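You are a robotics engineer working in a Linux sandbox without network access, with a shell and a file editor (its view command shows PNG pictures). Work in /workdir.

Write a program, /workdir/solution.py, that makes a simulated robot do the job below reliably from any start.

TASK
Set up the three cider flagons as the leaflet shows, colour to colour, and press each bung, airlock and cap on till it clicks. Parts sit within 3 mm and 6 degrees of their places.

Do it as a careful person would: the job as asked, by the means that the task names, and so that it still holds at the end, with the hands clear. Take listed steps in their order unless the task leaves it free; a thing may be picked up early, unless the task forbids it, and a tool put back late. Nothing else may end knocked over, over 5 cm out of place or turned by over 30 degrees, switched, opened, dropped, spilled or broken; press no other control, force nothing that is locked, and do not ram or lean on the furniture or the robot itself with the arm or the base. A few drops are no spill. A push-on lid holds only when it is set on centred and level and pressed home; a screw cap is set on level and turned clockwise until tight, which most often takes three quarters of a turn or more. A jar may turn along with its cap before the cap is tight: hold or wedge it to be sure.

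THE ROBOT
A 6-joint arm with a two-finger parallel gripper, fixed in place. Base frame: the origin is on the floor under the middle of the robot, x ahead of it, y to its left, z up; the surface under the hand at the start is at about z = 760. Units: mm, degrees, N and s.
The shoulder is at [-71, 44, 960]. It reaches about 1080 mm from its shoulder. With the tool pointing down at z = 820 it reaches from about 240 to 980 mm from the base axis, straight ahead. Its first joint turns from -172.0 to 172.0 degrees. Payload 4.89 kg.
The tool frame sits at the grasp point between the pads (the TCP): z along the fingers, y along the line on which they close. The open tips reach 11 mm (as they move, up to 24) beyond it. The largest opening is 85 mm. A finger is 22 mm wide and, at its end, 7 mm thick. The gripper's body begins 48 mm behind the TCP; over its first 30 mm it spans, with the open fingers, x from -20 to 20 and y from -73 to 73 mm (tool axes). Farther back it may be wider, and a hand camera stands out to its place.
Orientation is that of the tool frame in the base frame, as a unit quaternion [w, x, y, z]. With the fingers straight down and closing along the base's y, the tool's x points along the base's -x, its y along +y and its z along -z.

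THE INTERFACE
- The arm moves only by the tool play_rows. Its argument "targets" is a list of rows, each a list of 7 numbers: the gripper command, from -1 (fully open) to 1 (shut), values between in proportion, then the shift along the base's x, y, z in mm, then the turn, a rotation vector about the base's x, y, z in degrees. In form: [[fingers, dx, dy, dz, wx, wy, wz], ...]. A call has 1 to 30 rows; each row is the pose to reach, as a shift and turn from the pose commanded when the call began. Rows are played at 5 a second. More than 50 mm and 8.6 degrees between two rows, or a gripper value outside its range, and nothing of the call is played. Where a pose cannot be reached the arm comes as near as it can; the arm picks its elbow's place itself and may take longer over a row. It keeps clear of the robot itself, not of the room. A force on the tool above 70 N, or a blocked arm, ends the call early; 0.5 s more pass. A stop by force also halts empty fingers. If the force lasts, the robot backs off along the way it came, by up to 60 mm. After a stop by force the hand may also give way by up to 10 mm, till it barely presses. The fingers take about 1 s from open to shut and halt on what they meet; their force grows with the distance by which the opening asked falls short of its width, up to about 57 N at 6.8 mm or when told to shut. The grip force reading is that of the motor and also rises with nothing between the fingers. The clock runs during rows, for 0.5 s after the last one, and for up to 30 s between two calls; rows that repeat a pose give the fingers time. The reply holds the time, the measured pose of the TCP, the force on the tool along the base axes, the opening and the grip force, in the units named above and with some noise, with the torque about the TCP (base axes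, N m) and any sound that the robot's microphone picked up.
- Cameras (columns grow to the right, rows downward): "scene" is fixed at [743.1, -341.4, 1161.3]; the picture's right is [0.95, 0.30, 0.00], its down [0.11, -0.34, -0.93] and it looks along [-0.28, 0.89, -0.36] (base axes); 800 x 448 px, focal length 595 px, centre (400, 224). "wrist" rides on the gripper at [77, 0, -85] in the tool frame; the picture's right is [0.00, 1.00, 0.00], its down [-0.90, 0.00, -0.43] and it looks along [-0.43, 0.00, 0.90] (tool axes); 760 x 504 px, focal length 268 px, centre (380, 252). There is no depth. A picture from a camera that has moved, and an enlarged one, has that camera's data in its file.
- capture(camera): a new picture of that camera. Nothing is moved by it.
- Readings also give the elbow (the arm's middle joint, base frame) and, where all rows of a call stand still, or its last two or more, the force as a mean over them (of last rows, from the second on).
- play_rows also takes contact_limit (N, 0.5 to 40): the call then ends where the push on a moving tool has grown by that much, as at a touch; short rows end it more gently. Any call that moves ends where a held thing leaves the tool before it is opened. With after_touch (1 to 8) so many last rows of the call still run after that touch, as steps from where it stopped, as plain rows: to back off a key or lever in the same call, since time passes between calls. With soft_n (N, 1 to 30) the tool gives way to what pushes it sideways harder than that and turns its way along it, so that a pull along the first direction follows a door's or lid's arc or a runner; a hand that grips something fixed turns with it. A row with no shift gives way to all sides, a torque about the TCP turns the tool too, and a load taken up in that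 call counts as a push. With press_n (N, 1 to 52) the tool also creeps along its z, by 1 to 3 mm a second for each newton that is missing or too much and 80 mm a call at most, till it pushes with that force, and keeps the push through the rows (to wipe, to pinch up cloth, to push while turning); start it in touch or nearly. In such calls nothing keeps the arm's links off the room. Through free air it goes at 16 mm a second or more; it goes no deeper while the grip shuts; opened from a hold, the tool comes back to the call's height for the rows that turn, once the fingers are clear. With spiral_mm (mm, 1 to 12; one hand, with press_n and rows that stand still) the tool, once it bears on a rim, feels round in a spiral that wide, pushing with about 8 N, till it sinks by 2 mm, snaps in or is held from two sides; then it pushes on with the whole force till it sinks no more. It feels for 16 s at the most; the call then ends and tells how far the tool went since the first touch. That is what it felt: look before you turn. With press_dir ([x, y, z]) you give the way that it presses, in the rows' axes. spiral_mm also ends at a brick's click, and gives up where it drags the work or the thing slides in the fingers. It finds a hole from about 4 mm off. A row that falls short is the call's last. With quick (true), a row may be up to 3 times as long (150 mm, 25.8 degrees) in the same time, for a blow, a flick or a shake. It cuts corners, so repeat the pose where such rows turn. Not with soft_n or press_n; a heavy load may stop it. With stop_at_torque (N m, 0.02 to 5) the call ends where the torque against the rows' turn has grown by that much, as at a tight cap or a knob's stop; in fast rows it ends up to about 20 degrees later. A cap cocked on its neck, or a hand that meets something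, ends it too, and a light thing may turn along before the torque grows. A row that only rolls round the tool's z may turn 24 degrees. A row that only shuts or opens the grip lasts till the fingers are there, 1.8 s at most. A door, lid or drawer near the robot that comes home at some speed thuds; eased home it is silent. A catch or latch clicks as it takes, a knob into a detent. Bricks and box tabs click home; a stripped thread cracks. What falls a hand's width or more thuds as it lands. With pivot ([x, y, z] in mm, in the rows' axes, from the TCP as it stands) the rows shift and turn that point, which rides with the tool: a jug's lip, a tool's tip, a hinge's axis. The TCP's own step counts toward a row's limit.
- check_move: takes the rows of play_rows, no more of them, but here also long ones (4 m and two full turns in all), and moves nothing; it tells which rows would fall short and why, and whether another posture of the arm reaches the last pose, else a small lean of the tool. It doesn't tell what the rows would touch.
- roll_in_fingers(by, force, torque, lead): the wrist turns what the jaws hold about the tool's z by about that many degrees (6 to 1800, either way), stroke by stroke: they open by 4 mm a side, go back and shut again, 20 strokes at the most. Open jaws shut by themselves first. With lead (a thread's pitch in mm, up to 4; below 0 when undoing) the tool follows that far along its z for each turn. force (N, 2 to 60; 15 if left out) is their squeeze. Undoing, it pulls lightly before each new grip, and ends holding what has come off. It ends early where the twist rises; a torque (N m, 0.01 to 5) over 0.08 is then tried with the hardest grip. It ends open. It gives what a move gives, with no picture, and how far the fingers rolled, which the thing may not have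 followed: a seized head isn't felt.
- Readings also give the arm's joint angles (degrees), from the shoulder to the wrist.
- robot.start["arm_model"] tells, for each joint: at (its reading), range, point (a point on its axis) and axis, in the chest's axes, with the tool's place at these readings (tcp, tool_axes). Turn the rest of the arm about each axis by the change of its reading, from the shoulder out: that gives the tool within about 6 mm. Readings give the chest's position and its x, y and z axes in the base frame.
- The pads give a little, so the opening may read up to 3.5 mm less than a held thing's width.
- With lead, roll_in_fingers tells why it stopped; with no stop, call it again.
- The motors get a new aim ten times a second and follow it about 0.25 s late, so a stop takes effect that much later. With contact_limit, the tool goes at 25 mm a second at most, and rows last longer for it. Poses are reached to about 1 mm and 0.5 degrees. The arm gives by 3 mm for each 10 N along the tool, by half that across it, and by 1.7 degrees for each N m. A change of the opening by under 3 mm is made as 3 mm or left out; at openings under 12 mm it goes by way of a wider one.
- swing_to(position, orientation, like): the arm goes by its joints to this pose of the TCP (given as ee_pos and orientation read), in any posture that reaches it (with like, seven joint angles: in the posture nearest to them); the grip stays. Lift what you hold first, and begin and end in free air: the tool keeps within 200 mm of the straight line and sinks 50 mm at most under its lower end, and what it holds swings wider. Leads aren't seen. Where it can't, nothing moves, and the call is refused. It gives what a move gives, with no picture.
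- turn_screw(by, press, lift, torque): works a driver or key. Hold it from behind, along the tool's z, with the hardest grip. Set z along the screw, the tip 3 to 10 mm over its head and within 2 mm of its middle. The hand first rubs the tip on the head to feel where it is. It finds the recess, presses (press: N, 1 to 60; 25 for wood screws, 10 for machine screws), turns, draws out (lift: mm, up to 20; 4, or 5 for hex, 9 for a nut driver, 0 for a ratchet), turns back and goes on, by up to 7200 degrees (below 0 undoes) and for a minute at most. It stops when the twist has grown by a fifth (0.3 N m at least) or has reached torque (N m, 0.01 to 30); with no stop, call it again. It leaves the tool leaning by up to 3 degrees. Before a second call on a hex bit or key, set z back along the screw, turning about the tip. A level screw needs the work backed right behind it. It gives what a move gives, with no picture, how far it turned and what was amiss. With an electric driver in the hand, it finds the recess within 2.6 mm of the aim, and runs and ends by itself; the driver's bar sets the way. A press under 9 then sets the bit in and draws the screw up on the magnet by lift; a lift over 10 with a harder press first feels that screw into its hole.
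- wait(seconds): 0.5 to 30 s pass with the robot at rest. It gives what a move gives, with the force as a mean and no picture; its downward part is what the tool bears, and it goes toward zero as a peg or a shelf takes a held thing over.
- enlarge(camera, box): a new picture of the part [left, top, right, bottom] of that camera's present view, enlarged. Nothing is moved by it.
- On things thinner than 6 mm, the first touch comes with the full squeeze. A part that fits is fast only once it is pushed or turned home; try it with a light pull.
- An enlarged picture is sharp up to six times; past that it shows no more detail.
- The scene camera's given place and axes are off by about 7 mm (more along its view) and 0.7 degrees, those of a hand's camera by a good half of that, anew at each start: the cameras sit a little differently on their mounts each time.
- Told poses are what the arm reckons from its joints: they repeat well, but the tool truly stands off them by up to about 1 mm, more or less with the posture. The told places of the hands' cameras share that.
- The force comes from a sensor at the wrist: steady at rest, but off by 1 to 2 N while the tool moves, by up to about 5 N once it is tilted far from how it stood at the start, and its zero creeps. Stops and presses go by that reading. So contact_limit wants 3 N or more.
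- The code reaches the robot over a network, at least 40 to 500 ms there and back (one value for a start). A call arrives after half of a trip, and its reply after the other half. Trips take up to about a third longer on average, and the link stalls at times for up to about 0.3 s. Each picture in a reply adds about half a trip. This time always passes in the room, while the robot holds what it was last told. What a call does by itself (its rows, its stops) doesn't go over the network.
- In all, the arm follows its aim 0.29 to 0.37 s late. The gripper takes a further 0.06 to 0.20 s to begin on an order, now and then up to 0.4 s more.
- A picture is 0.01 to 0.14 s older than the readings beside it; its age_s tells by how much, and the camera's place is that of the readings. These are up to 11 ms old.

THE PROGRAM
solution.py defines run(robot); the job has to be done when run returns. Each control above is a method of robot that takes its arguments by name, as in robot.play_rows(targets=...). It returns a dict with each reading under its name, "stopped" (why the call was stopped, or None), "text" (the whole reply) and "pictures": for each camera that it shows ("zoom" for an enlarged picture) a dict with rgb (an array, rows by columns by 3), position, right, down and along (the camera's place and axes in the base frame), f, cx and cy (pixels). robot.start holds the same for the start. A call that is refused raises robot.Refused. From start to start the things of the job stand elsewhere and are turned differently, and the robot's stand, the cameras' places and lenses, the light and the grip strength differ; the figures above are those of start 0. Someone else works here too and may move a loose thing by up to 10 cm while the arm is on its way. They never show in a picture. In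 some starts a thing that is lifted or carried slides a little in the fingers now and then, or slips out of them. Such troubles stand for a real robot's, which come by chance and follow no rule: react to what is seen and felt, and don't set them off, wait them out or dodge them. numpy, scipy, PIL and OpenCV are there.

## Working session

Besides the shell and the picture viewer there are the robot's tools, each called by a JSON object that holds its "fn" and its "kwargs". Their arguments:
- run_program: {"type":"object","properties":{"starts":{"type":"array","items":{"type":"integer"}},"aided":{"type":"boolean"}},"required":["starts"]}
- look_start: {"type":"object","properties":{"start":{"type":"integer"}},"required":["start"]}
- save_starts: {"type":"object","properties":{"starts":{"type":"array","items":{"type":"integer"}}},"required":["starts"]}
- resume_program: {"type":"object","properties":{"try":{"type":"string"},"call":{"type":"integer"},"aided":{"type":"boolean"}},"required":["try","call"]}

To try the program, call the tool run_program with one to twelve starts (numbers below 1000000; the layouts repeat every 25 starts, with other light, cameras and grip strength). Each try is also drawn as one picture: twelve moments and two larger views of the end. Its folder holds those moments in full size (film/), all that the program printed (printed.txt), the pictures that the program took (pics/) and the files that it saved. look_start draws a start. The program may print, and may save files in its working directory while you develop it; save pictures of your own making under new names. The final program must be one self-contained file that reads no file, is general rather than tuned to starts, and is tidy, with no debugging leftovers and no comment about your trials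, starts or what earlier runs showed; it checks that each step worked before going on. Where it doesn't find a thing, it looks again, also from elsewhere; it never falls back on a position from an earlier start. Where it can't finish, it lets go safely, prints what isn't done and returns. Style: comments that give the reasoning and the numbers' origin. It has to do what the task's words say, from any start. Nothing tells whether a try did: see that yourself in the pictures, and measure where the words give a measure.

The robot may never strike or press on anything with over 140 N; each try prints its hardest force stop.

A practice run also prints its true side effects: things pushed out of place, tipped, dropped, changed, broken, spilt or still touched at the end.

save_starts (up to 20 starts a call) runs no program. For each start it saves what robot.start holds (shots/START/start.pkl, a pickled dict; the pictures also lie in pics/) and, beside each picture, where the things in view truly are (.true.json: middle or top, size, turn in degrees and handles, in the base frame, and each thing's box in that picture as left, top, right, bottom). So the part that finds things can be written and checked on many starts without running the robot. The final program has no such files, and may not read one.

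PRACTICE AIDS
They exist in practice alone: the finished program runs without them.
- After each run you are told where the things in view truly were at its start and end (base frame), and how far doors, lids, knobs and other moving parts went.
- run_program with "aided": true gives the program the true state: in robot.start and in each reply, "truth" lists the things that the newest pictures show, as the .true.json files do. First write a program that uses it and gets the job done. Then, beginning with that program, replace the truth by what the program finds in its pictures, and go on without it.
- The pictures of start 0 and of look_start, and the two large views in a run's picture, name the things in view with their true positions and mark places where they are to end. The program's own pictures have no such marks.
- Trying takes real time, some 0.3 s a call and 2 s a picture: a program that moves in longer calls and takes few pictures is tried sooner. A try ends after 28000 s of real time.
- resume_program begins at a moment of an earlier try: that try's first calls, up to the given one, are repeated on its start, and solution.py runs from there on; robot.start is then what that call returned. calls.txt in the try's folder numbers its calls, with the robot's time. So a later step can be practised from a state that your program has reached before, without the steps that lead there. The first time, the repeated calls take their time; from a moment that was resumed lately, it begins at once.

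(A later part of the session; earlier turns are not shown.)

```bash
cd /workdir && cat src/c_see.py src/d_find.py
```

```text
# ------------------------------------------------------------------------------------------
# Pictures
# ------------------------------------------------------------------------------------------


def ramp(x, low, high):
    return np.clip((x - low) / (high - low), 0.0, 1.0)


def log_colour(rgb):
    """Logarithms turn shading and colour cast into mere offsets; the 4 damps noise in the dark."""
    return np.log(np.asarray(rgb, np.float32) + 4.0)


def greenish(logs):
    red, green, blue = np.moveaxis(logs, -1, 0)
    return (green - red > 0.08) & (green > blue) & (green > np.log(44.0))


# How surely a pixel has each paint, from a = log(red/green), b = log(blue/green) and the log of
# its brightness, all counted from the green mat's. Each ramp lies between what the paint shows
# under glare and what the nearest other paint shows. Typical (a, b, brightness): red (1.1, 0, 0.6),
# yellow (0.4, -0.9, 0.9), blue (-0.2, 0.5, 0.4), wood (0.5, -0.4, 0.3), white (0.2, 0.2, 0.7).
PAINTS = {
    "red": lambda a, b, v: np.minimum(ramp(a, 0.4, 0.7), ramp(a + b, 0.4, 0.7)),
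    "yellow": lambda a, b, v: np.minimum(ramp(0.5 * v - 2 * a - b, -0.12, 0.15), ramp(a, 0.1, 0.3))
    * ramp(-b, 0.15, 0.35),
    "blue": lambda a, b, v: np.minimum(ramp(b - a, 0.2, 0.5), ramp(b, 0.15, 0.35)),
    "wood": lambda a, b, v: np.minimum(ramp(a - b, 0.2, 0.55), ramp(a + b, 0.65, 0.45)),
    "white": lambda a, b, v: ramp(v, 0.05, 0.35) * ramp(np.hypot(a - 0.2, b - 0.17), 0.24, 0.12),
    "mat": lambda a, b, v: ramp(np.hypot(a, b), 0.22, 0.1) * ramp(v, 0.5, 0.35) * ramp(v, -1.3, -0.9),
}


class Camera:
    """What all pictures of one camera share: the mat's colour, and how far the camera truly
    sits off its told place (a shift and a turn in its own axes)."""

    def __init__(self):
        self.mount = np.zeros(6)
        self.mat = None

    def learn_mat(self, pictures):
        logs = np.vstack([log_colour(rgb)[::3, ::3].reshape(-1, 3) for rgb in pictures])
        logs = logs[greenish(logs)]
        if len(logs) < 300:
            raise Trouble("the green work mat is not in view")
        self.mat = np.median(logs, axis=0)


class View:
    def __init__(self, picture, camera, hand=None):
        self.camera, self.hand = camera, hand
        self.rgb = np.asarray(picture["rgb"], np.uint8)
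        self.told = (np.array(picture["position"], float),
                     np.column_stack([picture["right"], picture["down"], picture["along"]]))
        self.f, self.centre = picture["f"], np.array([picture["cx"], picture["cy"]], float)
        self.size = np.array(self.rgb.shape[1::-1])
        self.maps = {}

    @property
    def pose(self):
        return compose(self.told, (self.camera.mount[:3], turn(self.camera.mount[3:])))

    def project(self, points):
        origin, axes = self.pose
        seen = (np.asarray(points) - origin) @ axes
        depth = seen[..., 2]
        return self.centre + self.f * seen[..., :2] / np.maximum(depth, 1.0)[..., None], depth

    def rays(self, pixels):
        """Directions through pixels, scaled to a depth of 1."""
        flat = (np.asarray(pixels, float) - self.centre) / self.f
        return np.concatenate([flat, np.ones_like(flat[..., :1])], axis=-1) @ self.pose[1].T

    def on_level(self, pixels, z):
        origin, rays = self.pose[0], self.rays(pixels)
        return origin + rays * ((z - origin[2]) / rays[..., 2:])

    def map(self, name):
        """One paint's share in each pixel, or "clear": where the hand does not hide the room."""
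        if name not in self.maps:
            if name == "clear":
                self.maps[name] = self._clear_of_hand()
            else:
                logs = log_colour(cv2.GaussianBlur(self.rgb, (0, 0), 0.6)) - self.camera.mat
                red, green, blue = np.moveaxis(logs, -1, 0)
                share = PAINTS[name](red - green, blue - green, logs.max(axis=-1))
                self.maps[name] = share.astype(np.float32)
        return self.maps[name]

    def _clear_of_hand(self):
        step = 4
        pixels = step * (np.moveaxis(np.indices(self.size // step).T, 2, 2) + 0.5)
        hidden = np.zeros(pixels.shape[:2], bool)
        if self.hand:
            origin = self.hand.local(self.pose[0])
            rays = self.rays(pixels.reshape(-1, 2)) @ self.hand.pose[1]
            for piece in self.hand.pieces:
                if piece.paint == "hand":
                    hidden |= np.isfinite(piece.entry(origin, rays)).reshape(hidden.shape)
        # A rim of 0.6 degrees allows for the camera's mount.
        hidden = ndimage.binary_dilation(hidden, iterations=int(self.f * 0.01 / step) + 1)
        return cv2.resize(np.float32(~hidden), self.size, interpolation=cv2.INTER_NEAREST)

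    def sample(self, image, pixels):
        """The image (or the map of that name) between its pixels; 0 outside it."""
        image = self.map(image) if isinstance(image, str) else image
        grid = np.float32(pixels - 0.5).reshape(-1, 2)
        width = 1000
        padded = np.resize(grid, (len(grid) // width + 1, width, 2))
        values = cv2.remap(image, padded, None, cv2.INTER_LINEAR)
        return values.reshape(-1, *image.shape[2:])[:len(grid)].reshape(pixels.shape[:-1] + image.shape[2:])

    def hidden(self, points, things):
        """Which points lie behind one of the things, by more than a millimetre."""
        origin = self.pose[0]
        lengths = np.linalg.norm(points - origin, axis=1)
        return self.first_hit((points - origin) / lengths[:, None], things) < lengths - 1.0

    def first_hit(self, directions, things, paint=None):
        """How far along each unit direction the first piece (of that paint) is met."""
        origin, distance = self.pose[0], np.full(len(directions), np.inf)
        for thing in things:
            near = np.linalg.norm(np.cross(directions, thing.middle - origin), axis=1) < thing.size
            for piece in thing.pieces if near.any() else ():
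                if paint in (None, thing.paint(piece)):
                    met = piece.entry(thing.local(origin), directions[near] @ thing.pose[1])
                    distance[near] = np.minimum(distance[near], met)
        return distance


def outline(view, thing, others=(), count=48):
    """Where the thing's paints should end in a view, one entry to a paint and piece:
    (paint, points in the room, their pixels, outward normals, mm to a pixel)."""
    found = []
    for piece in thing.pieces:
        paint, corners = thing.paint(piece), thing.world(piece.points)
        pixels, depth = view.project(corners)
        if paint not in PAINTS or depth.min() < 20:
            continue
        order = cv2.convexHull(np.float32(pixels), returnPoints=False)[:, 0]
        order = np.append(order, order[0])
        sides = np.diff(pixels[order], axis=0)
        lengths = np.linalg.norm(sides, axis=1)
        run = np.append(0.0, np.cumsum(lengths))
        number = int(np.clip(run[-1] / 2, 8, count))
        marks = (np.arange(number) + 0.5) * run[-1] / number
        side = np.searchsorted(run, marks) - 1
        share = ((marks - run[side]) / lengths[side])[:, None]
        points = (1 - share) * corners[order[side]] + share * corners[order[side + 1]]
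        normals = sides[side, ::-1] * [1, -1] / lengths[side, None]
        pixels, depth = view.project(points)
        scale = depth / view.f
        # No edge shows where something stands in front, or where the same paint goes on behind.
        beside = view.rays(pixels + normals * np.maximum(1.5, 0.8 / scale)[:, None])
        beside /= np.linalg.norm(beside, axis=1, keepdims=True)
        company = [thing, *others]
        keep = (view.sample("clear", pixels) > 0.99) & np.isinf(view.first_hit(beside, company, paint))
        keep &= view.first_hit(beside, company) > np.linalg.norm(points - view.pose[0], axis=1) - 6.0
        if keep.any():
            found.append((paint, points[keep], pixels[keep], normals[keep], scale[keep]))
    return found


def find_edges(view, paint, pixels, normals, reach, fade):
    """How many pixels along each normal the paint ends, within `reach` pixels, and where such an
    end was found at all. Gloss mirrors the room near an outline, so the paint may fade `fade`
    pixels early; the edge itself is where the colour changes most."""
    step = max(0.8, reach / 10)
    half, back = int(np.ceil(reach / step)), int(fade / step)
    offsets = step * np.arange(-half - 3 - back, half + 4)
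    line = pixels[:, None] + offsets[:, None] * normals[:, None]
    share, colours = view.sample(paint, line), view.sample(view.rgb, line).astype(float)

    def windows(values, length):
        return np.lib.stride_tricks.sliding_window_view(values, length, axis=1)

    inside = windows(share, back + 2).max(axis=2)[:, :2 * half + 1]
    outside = windows(share[:, back + 5:], 2).mean(axis=2)
    logs = windows(log_colour(colours[:, back:]), 7)
    change = logs @ np.array([0.2, 0.4, 0.4, 0, -0.4, -0.4, -0.2])
    change = np.linalg.norm(change - 0.6 * change.mean(axis=2, keepdims=True), axis=2)
    strength = change * inside * (1 - 0.8 * outside)
    strength *= windows(view.sample("clear", line[:, back:]), 7).min(axis=2) > 0.99
    offsets = offsets[back + 3:-3]
    best = np.argmax(strength * (1 - 0.4 * np.abs(offsets) / reach), axis=1)
    rows = np.arange(len(best))
    # The blur mixes the two colours evenly about the true edge, which places it between pixels.
    colours = colours[rows[:, None], back + best[:, None] + np.arange(7)]
    inner, outer = colours[:, :1], colours[:, -1:]
    mix = np.sum((colours - outer) * (inner - outer), axis=2) / (np.sum((inner - outer) ** 2, axis=2) + 1)
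    offset = offsets[best] + step * (np.clip(mix, 0, 1).sum(axis=1) - 3.5)
    return offset, (strength[rows, best] > 0.08) & ((inside - outside)[rows, best] > 0.25)


def fade_of(thing):
    """How far inside its outline a thing's colour shows for sure: glaze mirrors more than plastic."""
    return 5.0 if thing.kind == "flagon" else 2.0


# The spread of the hand camera's mount, as described (mm, degrees), and of the table's level.
MOUNT_AND_LEVEL = np.array([4.0, 4.0, 4.0, 0.4, 0.4, 0.4, 20.0])


def fit(things, views, others=(), reaches=(8, 5, 3, 2, 1.5), calibrate=False, axes=np.eye(3)):
    """Moves things, within their freedom along `axes`, till their outlines lie on the edges in
    the views; these are sought within each of the `reaches` (mm) in turn. With `calibrate` the
    camera's mount and the table's level are found as well. Returns the share of each thing's
    visible outline that was matched."""
    camera, size = views[0].camera, 6 * len(things) + 7
    spread = np.concatenate([thing.freedom for thing in things] + [MOUNT_AND_LEVEL * calibrate])
    moved = np.zeros(size)                             # so far, in units of the spread
    moved[-7:-1] = camera.mount / MOUNT_AND_LEVEL[:6] * calibrate
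    for reach in reaches:
        rows, errors, sigmas = [np.zeros((0, size))], [[]], [[]]
        matched, total = np.zeros(len(things)), np.full(len(things), 4.0)
        for view, (index, thing) in product(views, enumerate(things)):
            origin, eye = view.pose
            rest = [other for other in (*things, *others) if other is not thing]
            for paint, points, pixels, normals, scale in outline(view, thing, rest):
                offset, ok = find_edges(view, paint, pixels, normals, max(reach / scale.mean(), 1.5),
                                        fade_of(thing) / scale.mean())
                sigma = np.maximum(0.35 * scale, 0.3)  # a third of a pixel, or the shapes' own error
                matched[index] += np.sum(ok & (np.abs(offset) * scale < 3 * sigma))
                total[index] += len(ok)
                # The way in which each point has to move to shift its edge by 1 mm.
                slope = -np.sum(normals * (pixels - view.centre), axis=1) / view.f
                way = np.column_stack([normals, slope]) @ eye.T
                row = np.zeros((len(ok), size))
                row[:, 6 * index:6 * index + 6] = np.hstack(
                    [way @ axes, np.radians(np.cross(points - thing.middle, way)) @ axes])
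                row[:, -7:] = np.hstack(
                    [-way @ eye, -np.radians(np.cross(points - origin, way)) @ eye, way[:, 2:]])
                rows.append(row[ok])
                errors.append((offset * scale)[ok])
                sigmas.append(sigma[ok])
        rows, errors, sigmas = np.vstack(rows) * spread, np.concatenate(errors), np.concatenate(sigmas)
        step = np.zeros(size)
        for width in (reach, reach / 2, reach / 4, reach / 8):       # ever stricter with outliers
            misfit = (errors - rows @ step) / np.maximum(width, 2 * sigmas)
            # Neighbouring edge points err alike: eight of them count as one.
            weighted = rows.T / (8 * sigmas ** 2 * (1 + misfit ** 2) ** 2)
            step = np.linalg.solve(weighted @ rows + np.eye(size), weighted @ errors - moved)
        moved += step
        step *= spread
        camera.mount += step[-7:-1]
        for index, thing in enumerate(things):
            shift, spin = step[6 * index:6 * index + 6].reshape(2, 3) @ axes.T
            pivot, spin = thing.middle, turn(spin)
            thing.pose = (pivot + spin @ (thing.pose[0] - pivot) + shift + UP * step[-1],
                          spin @ thing.pose[1])
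    return matched / total


def refit(thing, views, others, reach, axes=np.eye(3)):
    """Fits a thing whose pose may well be right already. A wide search can stray to the edge of
    a glare, so it counts only where it matches clearly more than a narrow one."""
    wide = thing.at(thing.pose)
    matched = fit([thing], views, others, (2, 1.5, 1.5), axes=axes)[0]
    more = fit([wide], views, others, (reach, 0.6 * reach, 2.5, 1.5, 1.5), axes=axes)[0]
    if more > matched + 0.03:
        thing.pose, matched = wide.pose, more
    return matched


# ------------------------------------------------------------------------------------------
# Finding things
# ------------------------------------------------------------------------------------------

TABLE_GUESS = 745.0      # a little under the "about 760" of the description; measured once seen


class Plan:
    """A square grid over the table, on which the views are laid as if seen from above."""

    def __init__(self, middle, half, cell):
        self.cell, self.count = cell, 2 * int(half / cell) + 1
        self.corner = np.array(middle[:2]) - cell * (self.count // 2)

    def place(self, rows, columns, z):
        x, y = self.corner[0] + self.cell * columns, self.corner[1] + self.cell * rows
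        return np.stack([x, y, np.broadcast_to(z, np.shape(x))], axis=-1)

    def points(self, z):
        return self.place(*np.indices((self.count, self.count)), z)

    def cells(self, points):
        """(column, row) of each point, unrounded."""
        return (points[..., :2] - self.corner) / self.cell

    def paint(self, views, paint, z, without=()):
< truncated lines 295-298 >
...      pixels, depth = view.project(points)
            clear = view.sample(view.map("clear") * ~silhouettes(view, without), pixels) * (depth > 0)
            share, seen = share + clear * view.sample(paint, pixels), seen + clear
        return np.float32(share / seen)

    def best_place(self, patches, yaws):
        """Where a pattern of patches (map, weight, x range, y range) fits best: score, x, y, yaw."""
        middle, best = self.count // 2, (-np.inf,)
        for yaw in yaws:
            spin = cv2.getRotationMatrix2D((middle, middle), float(yaw), 1.0)
            score = 0.0
            for image, weight, xs, ys in patches:
                box = [max(1, round((high - low) / self.cell)) for low, high in (xs, ys)]
                shift = [[0, 0, np.mean(xs) / self.cell], [0, 0, np.mean(ys) / self.cell]]
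                score = score + weight * cv2.blur(cv2.warpAffine(image, spin - shift, image.shape), box)
            row, column = np.unravel_index(np.argmax(score), score.shape)
            if score[row, column] > best[0]:
                column_row = cv2.invertAffineTransform(spin) @ [column, row, 1]
                best = (score[row, column], *(self.corner + self.cell * column_row), yaw)
        return best


def silhouettes(view, things, rim=2):
    """The pixels that the things cover, with a rim of so many more."""
    mask = np.zeros(view.rgb.shape[:2], np.uint8)
    for thing in things:
        for piece in thing.pieces:
            pixels, depth = view.project(thing.world(piece.points))
            if depth.max() > 20:
                corners = np.int32(np.clip(pixels[depth > 20], -3e4, 3e4))
                cv2.fillConvexPoly(mask, cv2.convexHull(corners), 1)
    return cv2.dilate(mask, np.ones((2 * rim + 1, 2 * rim + 1), np.uint8)) > 0


def frame_of(x0, x1, y0, y1, gap, width):
    """Four strips that frame a rectangle."""
    near, far = gap, gap + width
    return [((x0, x1), (y0 - far, y0 - near)), ((x0, x1), (y1 + near, y1 + far)),
            ((x0 - far, x0 - near), (y0, y1)), ((x1 + near, x1 + far), (y0, y1))]


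def mat_outline(mask):
    """The convex outline of the largest patch of a mask, filled: the mat and all that is on it."""
    count, patches, stats, _ = cv2.connectedComponentsWithStats(
        cv2.morphologyEx(np.uint8(mask), cv2.MORPH_OPEN, np.ones((3, 3), np.uint8)))
    if count < 2:
        raise Trouble("the green work mat is not in view")
    largest = patches == 1 + np.argmax(stats[1:, cv2.CC_STAT_AREA])
    filled = np.zeros(mask.shape, np.uint8)
    return cv2.fillConvexPoly(filled, cv2.convexHull(cv2.findNonZero(np.uint8(largest))), 1) > 0


def places_to_search(view):
    """From the scene picture: the spot with most coloured things, then spots all over the mat."""
    mat = mat_outline(view.map("mat") > 0.5)
    coloured = mat & (np.max([view.map(colour) for colour in COLOURS], axis=0) > 0.8)
    places = []
    for mask in (coloured, mat):
        points = view.on_level(np.argwhere(mask)[:, ::-1], TABLE_GUESS + 15)
        points = points[np.hypot(points[:, 0], points[:, 1]) < 1200]         # the arm's reach
        if mask is coloured and len(points):
            places.append(np.median(points, axis=0))
        for point in points[::97] if mask is mat else ():
            if all(np.linalg.norm(point - place) > 300 for place in places):
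                places.append(point)
    return places


def find_tray(views, near):
    """A wooden slab with three coloured labels along one edge. Returns it and them, or None."""
    plan, found = Plan(near, 600, 5), []
    for level in TABLE_GUESS + np.array([0, -30, 30]):
        wood = plan.paint(views, "wood", level + 15)
        coloured = sum(plan.paint(views, colour, level + 6) for colour in COLOURS)
        patches = [(wood, 1.0, (-160, 160), (-55, 55))]
        patches += [(wood, -0.25, *strip) for strip in frame_of(-165, 165, -80, 58, 8, 15)]
        patches += [(coloured, 0.4, (x - 30, x + 30), (-78, -62)) for x in WELL_PITCH * np.arange(-1, 2)]
        found.append((*plan.best_place(patches, range(0, 360, 3)), level))
    score, x, y, yaw, level = max(found)
    if score < 1.1:                                    # a bare board scores 1 at the most
        return None
    tray, labels = Thing("tray", None, (np.array([x, y, level]), turn(UP * yaw))), []
    for x in WELL_PITCH * np.arange(-1, 2):
        spots = tray.world([(x + dx, -70 + dy, 6) for dx in range(-30, 31, 6) for dy in (-6, 0, 6)])
        shares = [sum(view.sample(c, view.project(spots)[0]).mean() for view in views) for c in COLOURS]
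        labels.append((shares, (tray.world([x, -70, 6]), tray.pose[1])))
    order = max(permutations(range(3)), key=lambda o: sum(l[0][i] for l, i in zip(labels, o)))
    return [tray] + [Thing("label", COLOURS[i], pose) for (_, pose), i in zip(labels, order)]


def find_stand(views, tray, others):
    """The small wooden stand for the airlocks, which is only in the way."""
    level = tray.pose[0][2]
    plan = Plan(tray.pose[0], 420, 4)
    wood = plan.paint(views, "wood", level + 8, without=[tray, *others])
    patches = [(wood, 1.0, (-20, 20), (-78, 78))]
    patches += [(wood, -0.4, *strip) for strip in frame_of(-22, 22, -80, 80, 8, 12)]
    score, x, y, yaw = plan.best_place(patches, range(0, 180, 3))
    return Thing("stand", None, (np.array([x, y, level]), turn(UP * yaw))) if score > 0.4 else None


def find_leaflet(views, tray):
    """The white board that faces the tray from behind, by its foot line on the mat."""
    level = tray.pose[0][2]
    plan = Plan(tray.pose[0], 480, 5)
    white, mat = plan.paint(views, "white", level + 3), plan.paint(views, "mat", level + 3)
    far = np.float32(np.linalg.norm(plan.points(level) - tray.pose[0], axis=2) / 1000)
    patches = [(white, 1.0, (-205, 205), (0, 20)), (mat, 0.6, (-205, 205), (-20, 0)),
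               (mat, -1.0, (-205, 205), (5, 60)), (far, -1.0, (0, 5), (0, 5)),
               (white, -0.3, (-230, -210), (0, 20)), (white, -0.3, (210, 230), (0, 20))]
    score, x, y, yaw = plan.best_place(patches, heading_of(tray.pose[1][:, 0]) + np.arange(-45, 46, 2))
    return Thing("leaflet", None, (np.array([x, y, level]), turn(UP * yaw))) if score > 0.4 else None


# The height along each part of the middle of its colour.
COLOUR_MIDDLE = {"flagon": 95.0, "bung": 16.0, "airlock": 26.0, "cap": 6.5}


def resting_ways(kind):
    """The ways in which a part can rest: (axis, height of its colour's middle, handicap).
    The unusual ways have a handicap, so that they win only where they clearly fit better."""
    middle, airlock = COLOUR_MIDDLE[kind], kind == "airlock"
    ways = [(UP, middle, 0.0)]
    if kind == "flagon":
        return ways
    if kind != "cap":                                  # a cap's outline is the same either way up
        ways.append((-UP, LENGTH[kind] - middle, 0.03 if airlock else 0.08))
    step = 20 if airlock else 45
    return ways + [(heading(a), RADIUS[kind], 0.0 if airlock else 0.1) for a in range(0, 360, step)]


def support(thing, views, others, shifts=np.zeros((1, 3))):
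    """How well the views bear the thing out, from 0 to 1, for each shift: its paints should be
    there just inside its outline and gone just outside."""
    agreed, count = np.zeros(len(shifts)), 8.0
    for view in views:
        moves = view.project(thing.middle + shifts)[0] - view.project(thing.middle)[0]
        for paint, _, pixels, normals, scale in outline(view, thing, others, count=24):
            spots = pixels + moves[:, None]
            rim, inside, outside = (
                view.sample(paint, spots + side * normals * np.maximum(mm / scale, least)[:, None])
                for side, mm, least in ((-1, 1.0, 0.6), (-1, fade_of(thing), 1.5), (1, 2.0, 1.5)))
            agreed += np.sum(np.maximum(rim, inside) * (1 - outside), axis=1)
            count += len(pixels)
    return agreed / count


def settle(part, ground, tilt, height):
    """A part that stands upright and on the ground, within that tilt and height, does so exactly.
    That leaves a fit only its place to find. Airlocks rest in too many ways for this."""
    spot = part.world(UP * COLOUR_MIDDLE[part.kind]) * [1, 1, 0]
    spot[2] = ground.depth(spot, 0)
    part.freedom = LOOSE
    upright = angle_between(part.axis, UP) < tilt and abs(spot[2] - part.pose[0][2]) < height
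    if upright and part.kind != "airlock":
        part.pose = spot, shortest_turn(part.axis, UP) @ part.pose[1]
        part.freedom = STANDING * [1, 1, 1, 1, 1, 0]
    return part


def find_parts(colour, kinds, views, table, others):
    """The parts of those kinds in one colour, as far as they are seen: {kind: thing}.
    Every spot where the views agree on the colour is tried with every kind in every way."""
    large, plan, level = "flagon" in kinds, table.coarse, table.level
    ground = table.relief([thing for thing in others if thing.kind in ("tray", "stand")], clutter=False)
    known = [thing for thing in others if thing.kind == "leaflet" or thing.colour == colour]
    share = np.max([plan.paint(views, colour, level + z, without=known)
                    for z in ((95,) if large else (14, 26, 40))], axis=0)
    share = cv2.GaussianBlur(share, (0, 0), (20 if large else 6) / plan.cell) * table.on_mat
    peaks = np.argwhere((share > 0.1) & (share == ndimage.maximum_filter(share, 7)))
    peaks = sorted(peaks, key=lambda peak: -share[tuple(peak)])[:3 + 2 * len(kinds)]
    span = np.arange(-9, 10, 3) * (2 if large else 1)
    shifts = np.array([(x, y, z) for x in span for y in span for z in (0, 6, 13, 20)], float)

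    def doubt(thing, shifts=np.zeros((1, 3))):
        """A part can neither float nor lie inside the wood; 4 mm are allowed for error."""
        corners = thing.world(np.vstack([piece.points[::3] for piece in thing.pieces]))
        sunk = ground.depth(corners + shifts[:, None], 0).max(axis=1)
        return np.clip(0.02 * (np.where(sunk < 0, -sunk, sunk / 3) - 4), 0, 0.2)

    choices = {}
    for kind in kinds:
        tried = []
        for peak in peaks:
            guesses = []
            for axis, height, handicap in resting_ways(kind):
                point = plan.place(*peak, level + height) - COLOUR_MIDDLE[kind] * axis
                thing = Thing(kind, colour, (point, axes_about(axis)))
                scores = support(thing, views, others, shifts) - doubt(thing, shifts) - handicap
                guesses.append((scores.max(), handicap, shifted(thing.pose, shifts[scores.argmax()])))
            tried += sorted(guesses, key=lambda guess: -guess[0])[:2]
        choices[kind] = [(0.3, None)]                  # under this score a part counts as not seen
        for _, handicap, pose in sorted(tried, key=lambda guess: -guess[0])[:7]:
            thing = Thing(kind, colour, pose)
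            thing.freedom = LOOSE * (1 if kind == "airlock" else np.array([1, 1, 1, 0.3, 0.3, 1]))
            fit([thing], views, others, reaches=(6, 4, 3, 2))
            score = support(thing, views, others)[0] - doubt(thing)[0] - handicap
            choices[kind].append((score, settle(thing, ground, 15, 9)))

    def worth(choice):
        spots = [thing.world(UP * COLOUR_MIDDLE[thing.kind]) for _, thing in choice if thing]
        apart = all(np.linalg.norm(a - b) > 20 for a, b in combinations(spots, 2))
        return sum(score for score, _ in choice) if apart else -np.inf

    best = max(product(*choices.values()), key=worth)
    return {thing.kind: thing for _, thing in best if thing}


def fit_in_fingers(part, view, gap, others):
    """The held part's pose in the view. It can only slide and swivel in the plane of the pads."""
    axes, pinch = view.hand.pose[1], part.world(UP * np.mean(GRIPPED[part.kind][:2]))
    across = axes[:, 1] @ part.pose[1]
    squash = np.outer(across, across) * (part.kind == "bung") * max(0.0, 1 - (gap + 1) / GRIPPED["bung"][2])
    near = Thing(part.kind, part.colour, part.pose,
                 [Piece(piece.paint, piece.points - piece.points @ squash) for piece in part.pieces])
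    near.freedom = IN_FINGERS
    shifts = np.array(list(product(range(-18, 19, 3), [0], (-3, 0, 3)))) @ axes.T
    guesses = []
    for swivel, slide in product(range(-90, 91, 10), (-9, 0, 9, 18)):
        guess = near.at(shifted(twisted(part.pose, pinch, swivel, axes[:, 1]), slide * axes[:, 2]))
        scores = support(guess, [view], others, shifts) - abs(swivel) / 900 - abs(slide) / 400
        guesses.append((scores.max(), guess.at(shifted(guess.pose, shifts[scores.argmax()]))))
    # Little of a held part's outline shows, and hardly any before things of its own colours. So it
    # stays as it was unless half of that matches, and a far pose has to match clearly better.
    found = [(0.48, part), (refit(near, [view], others, 6, axes), near)]
    for _, far in sorted(guesses, key=lambda guess: -guess[0])[:4]:
        far.freedom = IN_FINGERS * [3, 1, 3, 1, 3, 1]
        found.append((refit(far, [view], others, 5, axes) - 0.2, far))
    return max(found, key=lambda pair: pair[0])[1].pose


def read_label(flagon, views, others):
    """Turns the flagon's first axis to its label, a paler patch 84 degrees wide from 32 to 61 mm
    up. Where no view shows it, that is to the side least seen. Returns how surely, from 0 to 1,
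    the patch and one of its ends were seen."""
    outward = np.array([heading(a) for a in range(360)])
    heights = np.array([27, 29, 34, 36, 40, 45, 50, 57, 59, 64, 66], float)
    skin = flagon.world(RADIUS["flagon"] * outward + heights[:, None, None] * UP)
    inside, rising = np.zeros(360), np.zeros(360)
    for view in views:
        pixels, depth = view.project(skin)
        toward = view.pose[0] - skin[5]
        facing = np.sum(toward * (outward @ flagon.pose[1].T), axis=1) / np.linalg.norm(toward, axis=1)
        # Views count fully where they are square enough and finer than 1 mm to a pixel.
        weight = ramp(facing, 0.2, 0.55) * np.minimum(view.f / np.maximum(depth[5], 1.0), 1.0)
        weight *= view.sample("clear", pixels).min(axis=0) * ~view.hidden(skin[0], others)
        # Paper and glaze differ most in blue, by 0.15 to 0.3 in its logarithm.
        blue = log_colour(view.sample(view.rgb, pixels))[..., 2]
        paler = np.minimum(blue[2:4].mean(axis=0) - blue[:2].mean(axis=0) + 0.03,
                           blue[7:9].mean(axis=0) - blue[9:].mean(axis=0) - 0.03)
        inside += weight * np.clip(paler / 0.1 - 0.5, -0.5, 1.0)
        step = ndimage.correlate1d(blue[2:9], [-0.5, -0.5, 0, 0.5, 0.5], mode="wrap")
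        rising += weight * np.clip(np.median(step, axis=0) / 0.1, -2.0, 2.0)
    ends = np.roll(rising, 42), -np.roll(rising, -42)
    score = ndimage.uniform_filter1d(inside, 85, mode="wrap") + 0.1 * sum(ends)
    best = int(np.argmax(ndimage.gaussian_filter1d(score, 1.0, mode="wrap")))
    flagon.pose = flagon.pose[0], flagon.pose[1] @ turn(UP * best)
    return min(1.0, 2 * score[best], max(ends[0][best], ends[1][best]) / 1.5)
```

```bash
cd /workdir && grep -n -E "bung|sunk|heard|snap|>>>|pressed" runs/026_start1/say.txt | head -90; sed -n 1,5p runs/026_start1/trace.txt
```

```text
10:46 t131   sunk to 0.2 F [ 0.4 -0.5  0.8] gap 31.7 
16:70 t190   sunk to 0.6 F [ 0.1 -0.3  0. ] gap 70.1 
22:94 t241   sunk to -0.1 F [ 0.3  0.4 -5.5] gap 34.1 
31:130 t320   sunk to 0.8 F [ 1.4  0.6 -5.2] gap 33.6 
39:164 t392   sunk to 0.3 F [ 0.1 -0.1 -5.6] gap 34.1 
42:180 t421 inspect red bung at [-115.8   72.5   13. ] err [-0.1 -0.   0.4] tilt 0/0 m0.95 
46:196 t454   sunk to -0.2 F [ 0.4 -0.2  0.7] gap 30.7 stack [-107.8    0.4] err [0.7 0.2 0.9] ti
47:198 t457   hand at red bung 26 lean 0
48:203 t468   sunk to -0.7 F [ 0.5 -0.6  0.9] gap 0.0 
49:204 t470   pressed red bung SILENT
50:204 t470   hand at red bung 15.5 lean 0
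51:222 t494    ! ['heard: snap']  F [-2.6, -1.9, 8.0]
52:234 t508   turned home red bung
53:242 t522   label 1.00 red err [ 0.5 -0.8  0.9] tilt 0/0 label -1 bungrel -3
54:242 t522   stack red astray 20.0 err [ 0.5 -0.8  0.9] tilt 0/0 label -1 bungrel -3 [-107.7    0.2    6. ]
56:258 t555   label 1.00 red err [0.6 0.  0.9] tilt 0/0 label -1 bungrel -4
57:258 t555   stack red astray 0.0 err [0.6 0.  0.9] tilt 0/0 label -1 bungrel -4 [-107.6    0.3    6. ]
58:265 t567 inspect yellow bung at [ -37.9 -246.    13. ] err [ 1.2 -0.   0.4] tilt 0/0 m0.97 
62:279 t595   sunk to 11.1 F [ 0.3 -0.6  1.1] gap 30.7 stack [0.3 0.6] err [0.7 0.1 0.9] ti
63:281 t599   sunk to 10.8 F [ 0.5 -0.7  3.6] gap 30.7 stack [0.3 0.6] err [0.7 0.1 0.9] ti
64:283 t602   sunk to 10.8 F [ 1.2 -0.1  3.2] gap 30.7 stack [0.3 0.6] err [0.7 0.1 0.9] ti
65:285 t606   sunk to 10.9 F [ 1.  -0.3  3.4] gap 30.7 stack [0.3 0.6] err [0.7 0.1 0.9] ti
67:292 t616   sunk to 12.3 F [ 0.4 -0.6  1.2] gap 30.7 stack [0.2 0.6] err [0.6 0.2 0.9] ti
68:294 t620   sunk to 12.2 F [ 0.2 -0.7  2.5] gap 30.7 stack [0.2 0.6] err [0.6 0.2 0.9] ti
69:296 t623   sunk to 12.0 F [ 0.  -1.2  3.8] gap 30.7 stack [0.2 0.6] err [0.6 0.2 0.9] ti
70:298 t627   sunk to 12.1 F [ 0.  -0.8  4.1] gap 30.7 stack [0.2 0.6] err [0.6 0.2 0.9] ti
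72:305 t638   sunk to 12.6 F [-0.1 -1.1  0.3] gap 30.7 stack [0.  0.6] err [0.7 0.4 0.9] ti
73:307 t641   sunk to 11.7 F [ 0.2 -0.9  1.4] gap 30.5 stack [0.  0.6] err [0.7 0.4 0.9] ti
74:309 t644   sunk to 11.5 F [ 0.7 -0.8  1.9] gap 30.5 stack [0.  0.6] err [0.7 0.4 0.9] ti
75:311 t648   sunk to 11.3 F [ 0.9 -0.9  2.5] gap 30.5 stack [0.  0.6] err [0.7 0.4 0.9] ti
77:317 t657   sunk to 13.7 F [ 0.8 -1.4  0.7] gap 30.5 stack [-0.6  0.7] err [ 0.7 -0.   0.9]
78:319 t661   sunk to 13.5 F [ 0.2 -1.3  0.5] gap 30.5 stack [-0.6  0.7] err [ 0.7 -0.   0.9]
79:321 t664   sunk to 13.0 F [ 0.4 -1.2  0. ] gap 30.5 stack [-0.6  0.7] err [ 0.7 -0.   0.9]
80:323 t667   sunk to 12.9 F [ 0.7 -0.4  0.5] gap 30.5 stack [-0.6  0.7] err [ 0.7 -0.   0.9]
82:330 t678   sunk to 12.9 F [ 1.1 -1.4  0.3] gap 30.5 stack [-0.7  0.5] err [0.5 0.2 0.9] ti
83:332 t682   sunk to 12.9 F [ 1.4 -3.5  2.2] gap 30.0 stack [-0.7  0.5] err [0.5 0.2 0.9] ti
84:334 t685   sunk to 12.0 F [ 1.3 -1.2  5.1] gap 28.8 stack [-0.7  0.5] err [0.5 0.2 0.9] ti
85:336 t688   sunk to 12.0 F [ 0.7 -2.2  4.1] gap 28.8 stack [-0.7  0.5] err [0.5 0.2 0.9] ti
87:343 t699   sunk to 12.8 F [ 0.3 -0.4  0.7] gap 28.8 stack [-1.4  0.4] err [ 0.4 -0.2  0.9]
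88:345 t703   sunk to 12.6 F [ 0.2 -0.6  3. ] gap 28.8 stack [-1.4  0.4] err [ 0.4 -0.2  0.9]
89:347 t706   sunk to 12.0 F [ 0.  -1.2  3.6] gap 28.8 stack [-1.4  0.4] err [ 0.4 -0.2  0.9]
90:349 t710   sunk to 12.1 F [ 0.  -1.   3.8] gap 28.8 stack [-1.4  0.4] err [ 0.4 -0.2  0.9]
91:350 t712 >>> Trying again: the yellow bung does not find its way in
92:350 t712 PUT ASIDE yellow bung
95:354 t723   sunk to 1.9 F [ 0.1 -0.9  0.2] gap 28.8 stack [-1.4  0.4] err [1.4 0.8 0.9] ti
96:362 t736 inspect yellow bung at [ -61.6 -250.7   13. ] err [ 0.5 -0.3  0.4] tilt 0/0 m0.97 
100:377 t766   sunk to 12.2 F [ 0.5 -0.7  1.9] gap 28.3 stack [0. 0.] err [ 1.1 -0.6  0.9]
101:379 t770   sunk to 11.5 F [ 0.7 -0.4  3.8] gap 28.3 stack [0. 0.] err [ 1.1 -0.6  0.9]
102:381 t773   sunk to 11.3 F [ 0.6 -0.6  3.4] gap 28.3 stack [0. 0.] err [ 1.1 -0.6  0.9]
103:383 t776   sunk to 11.5 F [ 0.4 -0.8  3.4] gap 28.3 stack [0. 0.] err [ 1.1 -0.6  0.9]
105:389 t786   sunk to 12.9 F [ 0.4 -0.3  2.2] gap 28.3 stack [-0.4  0.2] err [ 1.2 -0.2  0.9]
106:391 t789   sunk to 12.4 F [ 0.7 -0.4  4. ] gap 28.3 stack [-0.4  0.2] err [ 1.2 -0.2  0.9]
107:393 t793   sunk to 8.5 F [ 1.5 -0.1 -3. ] gap 28.3 stack [-0.4  0.2] err [ 1.2 -0.2  0.9]
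108:395 t796   sunk to 8.3 F [ 1.3 -0.4  1. ] gap 28.3 stack [-0.4  0.2] err [ 1.2 -0.2  0.9]
109:404 t808    ! ['heard: snap']  F [-3.6, -2.0, 28.9]
110:407 t814   hand at yellow bung 26 lean 0
111:411 t824   sunk to -0.6 F [ 0.5 -1.   0.9] gap 0.0 
112:412 t826   pressed yellow bung clicked
113:412 t826   hand at yellow bung 15.5 lean 0
114:431 t853   turned home yellow bung
115:439 t868   label 0.34 yellow err [ 0.5 -0.6  0.9] tilt 0/0 label -1 bungrel -4
116:442 t878   label 1.00 yellow err [ 0.5 -0.6  0.9] tilt 0/0 label -0 bungrel -4
117:442 t878   stack yellow astray -35.2 err [ 0.5 -0.6  0.9] tilt 0/0 label -0 bungrel -4 [-1.   0.5  6. ]
119:458 t912   label 1.00 yellow err [0.3 0.  0.9] tilt 0/0 label -0 bungrel -4
120:458 t912   stack yellow astray 0.0 err [0.3 0.  0.9] tilt 0/0 label -0 bungrel -4 [0.4 0.3 6. ]
121:464 t923 inspect blue bung at [-19.8  96.9  13. ] err [-0.  -0.   0.4] tilt 0/0 m0.96 
125:480 t960   sunk to 11.3 F [-1.4 -0.5  2.9] gap 30.0 stack [107.7   0.3] err [ 1.  -0.3  0.9]
126:482 t963   sunk to 10.2 F [ 0.3 -0.3  1.9] gap 28.8 stack [107.7   0.3] err [ 1.  -0.3  0.9]
127:484 t966   sunk to 6.4 F [ 0.9 -0.8 -3.6] gap 28.8 stack [107.7   0.3] err [ 1.  -0.3  0.9]
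128:486 t970   sunk to 6.2 F [ 1.3 -0.2  0.5] gap 28.8 stack [107.7   0.3] err [ 1.  -0.3  0.9]
129:494 t980    ! ['heard: snap']  F [-4.1, -5.4, 27.1]
130:497 t986   hand at blue bung 26 lean 0
131:502 t997   sunk to -0.3 F [ 0.5 -0.3  0.2] gap 0.0 
132:503 t999   pressed blue bung clicked
133:503 t999   hand at blue bung 15.5 lean 0
134:523 t1031   turned home blue bung
135:530 t1043   label 1.00 blue err [0.  0.5 0.9] tilt 0/0 label -1 bungrel -2
136:530 t1043   stack blue astray -24.3 err [0.  0.5 0.9] tilt 0/0 label -1 bungrel -2 [106.9   0.3   6. ]
138:545 t1075   label 1.00 blue err [ 0.5 -0.2  0.9] tilt 0/0 label -0 bungrel -2
139:545 t1075   stack blue astray -6.0 err [ 0.5 -0.2  0.9] tilt 0/0 label -0 bungrel -2 [106.6  -0.3   6. ]
141:561 t1106   label 1.00 blue err [0.6 0.1 0.9] tilt 0/0 label -0 bungrel -2
142:561 t1106   stack blue astray 0.0 err [0.6 0.1 0.9] tilt 0/0 label -0 bungrel -2 [106.3  -0.2   6. ]
149:584 t1152   sunk to 19.2 F [-1.   0.8 -1.6] gap 31.9 stack [-107.9    0.1] err [0.4 0.4 0.9] ti
150:586 t1156   sunk to 4.8 F [-1.1 -0.6 -2.3] gap 31.9 stack [-107.9    0.1] err [0.4 0.4 0.9] ti
151:587 t1158    ! ['heard: thud']  F [0.6, -0.2, -1.8]
153:594 t1174   sunk to -9.3 F [ 0.  -0.7  0.6] gap 22.1 
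154:595 t1176 >>> Trying again: the red airlock is not on its flagon
160:629 t1254   sunk to 1.4 F [1.4 1.2 3.5] gap 31.9 stack [-107.2    0.9] err [ 1.2 -0.4  0.9]
162:635 t1268   sunk to 0.5 F [ 0.  -0.7  0.9] gap 22.1 
163:643 t1279    ! ['heard: snap']  F [-4.2, -0.7, 32.6]
1 t1.5 n4 d [ 0.   0.  66.6] at [ 453.   389.6 1119.9] miss [-0.1  0.5 -0.1] F [0.1 0.1 0.5] T [-0.02, 0.06, 0.0] gap 85.2/0  
2 t6.0 n17 d [200.2  46.6  15.3] at [ 653.5  435.7 1135.9] miss [ 0.2 -0.   0.6] F [1.3 0.7 0.4] T [-0.1, 0.17, 0.01] gap 85.2/0  
4 t11.6 n17 d [-211.7    0.5    7.9] at [ 442.   436.3 1143.4] miss [0.4 0.  0.2] F [ 0.4  0.3 -0.7] T [-0.05, 0.02, 0.0] gap 85.2/0  
6 t16.1 n17 d [ 112.1 -185.1  -14.7] at [ 553.7  251.4 1128.5] miss [-0.   0.2  0. ] F [2.2 1.1 0.6] T [-0.18, 0.31, 0.14] gap 85.2/0  
8 t21.3 n20 d [183.8  52.8   7. ] at [ 737.1  304.4 1136. ] miss [-0.4  0.4  0.6] F [1.  0.9 1.6] T [-0.17, 0.09, 0.11] gap 85.2/0  
```

```bash
cd /workdir && for s in 8 13 2; do echo == $s; grep -E "inspect .* bung|sunk|snap|>>>|pressed" runs/026_start$s/say.txt | cut -c1-150 | head -60; done
```

```text
== 8
89 t238   sunk to -0.1 F [1.2 1.3 0.7] gap 31.6 
115 t296   sunk to -0.1 F [0.8 0.1 1.9] gap 31.9 
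124 t312 >>> Trying again: the yellow bung is no longer where it was seen
159 t391   sunk to -0.3 F [ 0.   0.8 -5.1] gap 33.9 
191 t457   sunk to 0.4 F [-0.1  0.9 -6.1] gap 32.5 
225 t526   sunk to -0.5 F [ 0.3 -0.4 -4.6] gap 33.1 
240 t552 inspect red bung at [ 300.5 -219.9   13. ] err [-0.3 -0.2  0.5] tilt 0/0 m0.97 
257 t593   sunk to -0.3 F [0.1 0.7 0.9] gap 30.7 stack [-106.7   -0.5] err [-0.2  0.1  1. ]
263 t607   sunk to -1.0 F [0.1 0.4 0.6] gap 0.0 
264 t609   pressed red bung SILENT
280 t631    ! ['heard: snap']  F [-2.6, -2.1, 7.1]
320 t695 inspect yellow bung at [  67.5 -153.3   13. ] err [-0.5 -0.2  0.5] tilt 0/0 m0.96 
337 t734   sunk to 10.1 F [0.4 0.1 1.5] gap 30.7 stack [ 0.5 -0.8] err [ 0.2 -0.1  1. ]
339 t738   sunk to 9.8 F [0.6 0.1 2. ] gap 30.7 stack [ 0.5 -0.8] err [ 0.2 -0.1  1. ]
341 t741   sunk to 6.0 F [-0.8 -0.7 -3.1] gap 30.7 stack [ 0.5 -0.8] err [ 0.2 -0.1  1. ]
343 t744   sunk to 6.2 F [1.1 0.  0.3] gap 30.7 stack [ 0.5 -0.8] err [ 0.2 -0.1  1. ]
353 t758    ! ['heard: snap']  F [-3.4, -0.7, 29.8]
361 t775   sunk to -1.0 F [0.2 0.1 1.3] gap 0.0 
362 t777   pressed yellow bung clicked
409 t856 inspect blue bung at [-168.3 -167.    13. ] err [ 0.3 -0.8  0.5] tilt 0/0 m0.96 
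425 t892   sunk to 11.5 F [0.  0.7 0.1] gap 29.3 stack [108.8  -0.7] err [-0.2 -0.8  1. ]
427 t895   sunk to 8.5 F [ 0.9  0.3 -0.7] gap 28.7 stack [108.8  -0.7] err [-0.2 -0.8  1. ]
429 t898   sunk to 9.4 F [1.  0.6 0.5] gap 28.7 stack [108.8  -0.7] err [-0.2 -0.8  1. ]
431 t902   sunk to 8.1 F [ 0.9  0.1 -1.2] gap 28.7 stack [108.8  -0.7] err [-0.2 -0.8  1. ]
441 t916    ! ['heard: snap']  F [-3.8, 1.2, 26.3]
448 t931   sunk to -0.6 F [ 0.5 -0.5  0.7] gap 0.0 
449 t933   pressed blue bung clicked
513 t1052   sunk to 1.5 F [0.4 0.5 2.7] gap 31.3 stack [-106.1   -0.6] err [ 1.1 -0.4  1. ]
520 t1067   sunk to 0.3 F [0.3 0.4 2.1] gap 22.0 
529 t1080    ! ['heard: snap']  F [-2.5, 0.3, 36.0]
531 t1084   sunk to -0.9 F [ 0.6 -0.8  1.4] gap 22.0 
532 t1085   pressed red airlock clicked
560 t1140   sunk to 1.2 F [-0.3  2.9  3. ] gap 31.6 stack [ 0.4 -1.7] err [-0.5 -0.7  1. ]
566 t1154   sunk to 0.5 F [0.3 1.1 1.7] gap 22.0 
575 t1166    ! ['heard: snap']  F [0.5, 0.8, 34.1]
577 t1170   sunk to -1.0 F [0.3 0.8 1.7] gap 22.0 
578 t1172   pressed yellow airlock clicked
607 t1228   sunk to 1.4 F [0.1 1.1 2.1] gap 31.6 stack [108.8  -1.1] err [ 0.4 -0.1  1. ]
613 t1242   sunk to 0.2 F [0.7 0.8 1.6] gap 22.0 
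618 t1249    ! ['heard: snap']  F [-0.5, 1.5, 20.1]
620 t1253   sunk to -0.8 F [0.3 1.  1.1] gap 22.0 
621 t1254   pressed blue airlock clicked
652 t1312   sunk to 0.7 F [0.  1.6 1.1] gap 39.7 stack [-106.6   -0.3] err [1.  0.1 1. ] ti
659 t1326   sunk to -0.3 F [-0.4  0.4  1.6] gap 0.0 
666 t1335    ! ['heard: snap']  F [-3.4, -1.6, 25.9]
668 t1339   sunk to -1.4 F [0.7 0.3 1.2] gap 0.0 
669 t1341   pressed red cap clicked
698 t1400   sunk to 1.2 F [-0.4 -0.6  1.1] gap 39.7 stack [ 0.6 -1.4] err [-0.1 -0.6  1. ]
705 t1414   sunk to -0.3 F [0.5 0.6 1.6] gap 0.0 
712 t1424    ! ['heard: snap']  F [-3.2, 0.8, 26.9]
715 t1429   sunk to -1.4 F [0.7 0.8 1.8] gap 0.0 
716 t1430   pressed yellow cap clicked
744 t1486   sunk to 1.0 F [0.1 0.4 1.3] gap 39.7 stack [108.7  -0.8] err [0.6 0.2 1. ] ti
750 t1499   sunk to -0.1 F [0.2 1.1 1.5] gap 0.0 
756 t1507    ! ['heard: snap']  F [-3.0, -0.1, 21.6]
758 t1511   sunk to -1.5 F [0.3 0.9 0.7] gap 0.0 
759 t1513   pressed blue cap clicked
791 t1574 >>> All three flagons are set up.
791 t1574 >>> end t 1574 cpu 93
== 13
49 t153   sunk to 0.1 F [ 0.2 -0.7 -1.8] gap 31.6 
72 t205   sunk to 0.2 F [-0.9 -0.4  2.5] gap 31.2 
97 t259   sunk to -0.3 F [-0.9 -0.6 -3.1] gap 33.9 
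133 t340   sunk to 0.4 F [-0.8 -1.4 -2.5] gap 32.4 
168 t423   sunk to -0.0 F [-0.2 -1.4 -3.9] gap 33.1 
183 t450 inspect red bung at [ 193.7 -168.2   13. ] err [-0.4 -0.1  0.5] tilt 0/0 m0.97 
201 t496   sunk to -0.3 F [ 0.2 -0.5  1.8] gap 30.8 stack [-108.7   -0.2] err [ 0.1 -0.3  1. ]
207 t510   sunk to -0.8 F [ 0.3 -0.8  1.5] gap 0.0 
208 t512   pressed red bung SILENT
224 t536    ! ['heard: snap']  F [-0.6, -2.1, 6.4]
249 t574 inspect yellow bung at [-117.  -145.1   13. ] err [-0.4  0.4  0.5] tilt 0/0 m0.96 
265 t612   sunk to 1.1 F [ 0.1 -0.9  2.2] gap 28.9 stack [-0.8 -0.6] err [-0.  0.  1.] ti
272 t627   sunk to -0.8 F [-0.5 -1.1  2.5] gap 0.0 
273 t629   pressed yellow bung SILENT
297 t662    ! ['heard: snap']  F [-1.4, -4.3, 9.4]
322 t701 inspect blue bung at [ -76.  -231.9   13. ] err [0.1 0.  0.5] tilt 0/0 m0.97 
339 t740   sunk to -0.2 F [-0.4 -1.3  2.6] gap 30.8 stack [109.1  -0.4] err [-0.3  0.3  1. ]
346 t755   sunk to -0.7 F [-0.7 -1.   2.2] gap 0.0 
347 t757   pressed blue bung SILENT
362 t781    ! ['heard: snap']  F [-2.2, -2.0, 8.1]
404 t858   sunk to 1.1 F [-1.8 -2.   6.3] gap 31.6 stack [-108.7   -0.1] err [ 0.1 -0.2  1. ]
411 t874   sunk to 0.5 F [-1.1 -1.6  4.3] gap 21.8 
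415 t880    ! ['heard: snap']  F [-1.6, -0.5, 19.1]
417 t885   sunk to -0.4 F [-1.  -1.9  4.2] gap 21.8 
418 t886   pressed red airlock clicked
447 t948   sunk to 0.8 F [-2.8 -3.6  8.6] gap 32.0 stack [-0.9 -0.9] err [-0.3 -0.1  1. ]
454 t965   sunk to 0.7 F [-0.7 -1.7  4.5] gap 21.4 
461 t975    ! ['heard: snap']  F [-1.5, -1.6, 30.4]
464 t981   sunk to -0.6 F [-1.2 -1.3  5. ] gap 21.4 
465 t982   pressed yellow airlock clicked
495 t1045   sunk to 1.1 F [-1.2 -2.3  7.2] gap 31.6 stack [108.5  -0.4] err [ 0.3 -0.2  1. ]
502 t1062   sunk to 0.7 F [-0.7 -1.8  4.6] gap 21.4 
509 t1072    ! ['heard: snap']  F [-3.0, -1.8, 30.5]
512 t1078   sunk to -0.5 F [-0.9 -1.6  4.9] gap 21.4 
513 t1079   pressed blue airlock clicked
541 t1137   sunk to 1.1 F [ 0.  -1.7  3.4] gap 39.8 stack [-108.8    0.4] err [0.4 0.3 1. ] ti
547 t1151   sunk to 0.1 F [-0.5 -1.8  3.5] gap 0.0 
554 t1161    ! ['heard: snap']  F [-1.3, -4.8, 28.9]
556 t1166   sunk to -1.1 F [-0.2 -1.8  3. ] gap 0.0 
557 t1167   pressed red cap clicked
589 t1237   sunk to 1.0 F [-1.5 -2.   5.7] gap 40.2 stack [-0.9 -0.8] err [-0.2 -0.   1. ]
596 t1253   sunk to -0.0 F [-0.7 -2.1  4.2] gap 0.0 
601 t1261    ! ['heard: snap']  F [-0.6, -2.1, 23.0]
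603 t1265   sunk to -1.2 F [-0.1 -1.2  4.5] gap 0.0 
604 t1266   pressed yellow cap clicked
633 t1327   sunk to 0.8 F [-0.4 -2.2  3.2] gap 40.2 stack [108.6  -0.1] err [ 0.5 -0.1  1. ]
639 t1340   sunk to 0.2 F [-0.8 -2.9  3.6] gap 0.0 
646 t1351    ! ['heard: snap']  F [-3.2, -4.6, 27.9]
648 t1355   sunk to -1.0 F [-0.8 -2.6  3.3] gap 0.0 
649 t1357   pressed blue cap clicked
681 t1425 >>> All three flagons are set up.
681 t1425 >>> end t 1425 cpu 82
== 2
50 t144   sunk to 0.5 F [-0.3 -0.4  0.1] gap 31.7 
59 t160 >>> Trying again: there is no room to take hold of the yellow airlock
65 t182 >>> Trying again: there is no room to take hold of the yellow airlock
71 t204 >>> Trying again: there is no room to take hold of the yellow airlock
77 t227 >>> Trying again: there is no room to take hold of the yellow airlock
83 t249 >>> Trying again: there is no room to take hold of the yellow airlock
106 t313   sunk to 0.2 F [-0.1  0.3 -4.1] gap 33.8 
140 t381   sunk to -0.7 F [ 3.1  1.1 -5.9] gap 33.5 
170 t436 >>> Trying again: the blue bung is no longer where it was seen
189 t475 inspect blue bung at [ 146.5 -254.7   13.8] err [-0.  -0.6  1.4] tilt 90/90 m0.96 free
203 t509   sunk to 0.2 F [2.2 1.6 0.2] gap 23.8 
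229 t562   sunk to 0.5 F [-1.9 -0.2 -4.3] gap 32.4 
245 t588 inspect red bung at [ -14.3 -115.6   13. ] err [-0.3 -0.6  1.6] tilt 0/0 m0.96 
261 t624   sunk to 9.1 F [0.2 0.3 1.1] gap 31.0 stack [-109.6   -0.7] err [-0.4  0.   2.1]
263 t627   sunk to 6.0 F [0.4 0.4 0.6] gap 31.0 stack [-109.6   -0.7] err [-0.4  0.   2.1]
265 t630   sunk to 5.7 F [0.4 0.2 0.5] gap 31.0 stack [-109.6   -0.7] err [-0.4  0.   2.1]
267 t634   sunk to 5.6 F [0.  0.  0.4] gap 31.0 stack [-109.6   -0.7] err [-0.4  0.   2.1]
275 t644    ! ['heard: snap']  F [1.9, -0.9, 22.9]
282 t659   sunk to -1.0 F [-0.5  0.5  0. ] gap 0.0 
283 t661   pressed red bung clicked
330 t735 inspect yellow bung at [-239. -249.   13.] err [-0.6 -0.9  1.6] tilt 0/0 m0.97 
345 t767   sunk to 0.4 F [ 0.7 -0.1  0.3] gap 31.0 stack [-1.4 -1. ] err [-0.1 -0.7  2.1]
352 t782   sunk to -0.8 F [-0.3  0.6  0.8] gap 0.0 
353 t783   pressed yellow bung SILENT
374 t808    ! ['heard: snap']  F [1.9, -0.9, 5.2]
414 t870 inspect blue bung at [ 150.  -208.5   13. ] err [-0.9 -0.4  1.6] tilt 0/0 m0.97 
431 t906   sunk to -0.4 F [-0.8  0.8  0.7] gap 30.2 stack [108.7  -0.6] err [ 0.  -0.3  2.1]
437 t919   sunk to -2.1 F [-0.1  0.4  0.3] gap 0.0 
438 t921   pressed blue bung SILENT
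452 t947    ! ['heard: snap']  F [0.1, 0.3, 7.4]
509 t1041   sunk to 1.1 F [-5.   1.   1.7] gap 31.7 stack [-109.3   -0.8] err [-0.3 -0.2  2.1]
516 t1055   sunk to 0.3 F [-2.5  0.4  1. ] gap 22.0 
526 t1068    ! ['heard: snap']  F [-3.8, -1.9, 37.5]
529 t1073   sunk to -0.9 F [-2.2  0.7  0.9] gap 22.0 
530 t1074   pressed red airlock clicked
545 t1102 >>> Trying again: no grasp brings the yellow airlock to its place
554 t1122 >>> Trying again: no grasp brings the yellow airlock to its place
562 t1141 >>> Trying again: no grasp brings the yellow airlock to its place
583 t1184   sunk to 0.2 F [-4.3  3.3  3.4] gap 31.7 stack [107.7  -1.8] err [-0.6 -0.4  2.1]
590 t1200   sunk to 0.2 F [-0.9  1.1  1.1] gap 22.0 
595 t1207    ! ['heard: snap']  F [-1.7, 0.7, 17.6]
598 t1212   sunk to -0.6 F [-1.   1.4  1. ] gap 22.0 
599 t1213   pressed blue airlock clicked
613 t1238 >>> Trying again: no grasp brings the yellow airlock to its place
622 t1258 >>> Trying again: no grasp brings the yellow airlock to its place
630 t1276 >>> Trying again: no grasp brings the yellow airlock to its place
639 t1296 >>> Trying again: no grasp brings the yellow airlock to its place
647 t1315 >>> Trying again: no grasp brings the yellow airlock to its place
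671 t1363   sunk to 1.4 F [-1.   1.2  0.9] gap 40.0 stack [-108.8   -1.1] err [-0.1 -0.8  2.1]
678 t1378   sunk to -0.2 F [-0.7  1.5  1.7] gap 0.0 
684 t1385    ! ['heard: snap']  F [-2.8, 1.3, 22.5]
686 t1389   sunk to -1.5 F [-1.   1.7  1.3] gap 0.0 
687 t1390   pressed red cap clicked
716 t1444   sunk to 1.3 F [-1.1  1.8  1.9] gap 39.6 stack [107.9  -1.1] err [ 0.1 -0.1  2.1]
722 t1456   sunk to -0.4 F [-0.9  2.1  2.1] gap 0.0 
727 t1463    ! ['heard: snap']  F [-1.2, 2.2, 18.9]
729 t1466   sunk to -1.3 F [-0.9  1.8  1.9] gap 0.0 
730 t1468   pressed blue cap clicked
762 t1529 >>> Not done: the yellow airlock is not in place; the yellow cap is not in place.
762 t1529 >>> end t 1529 cpu 171
```

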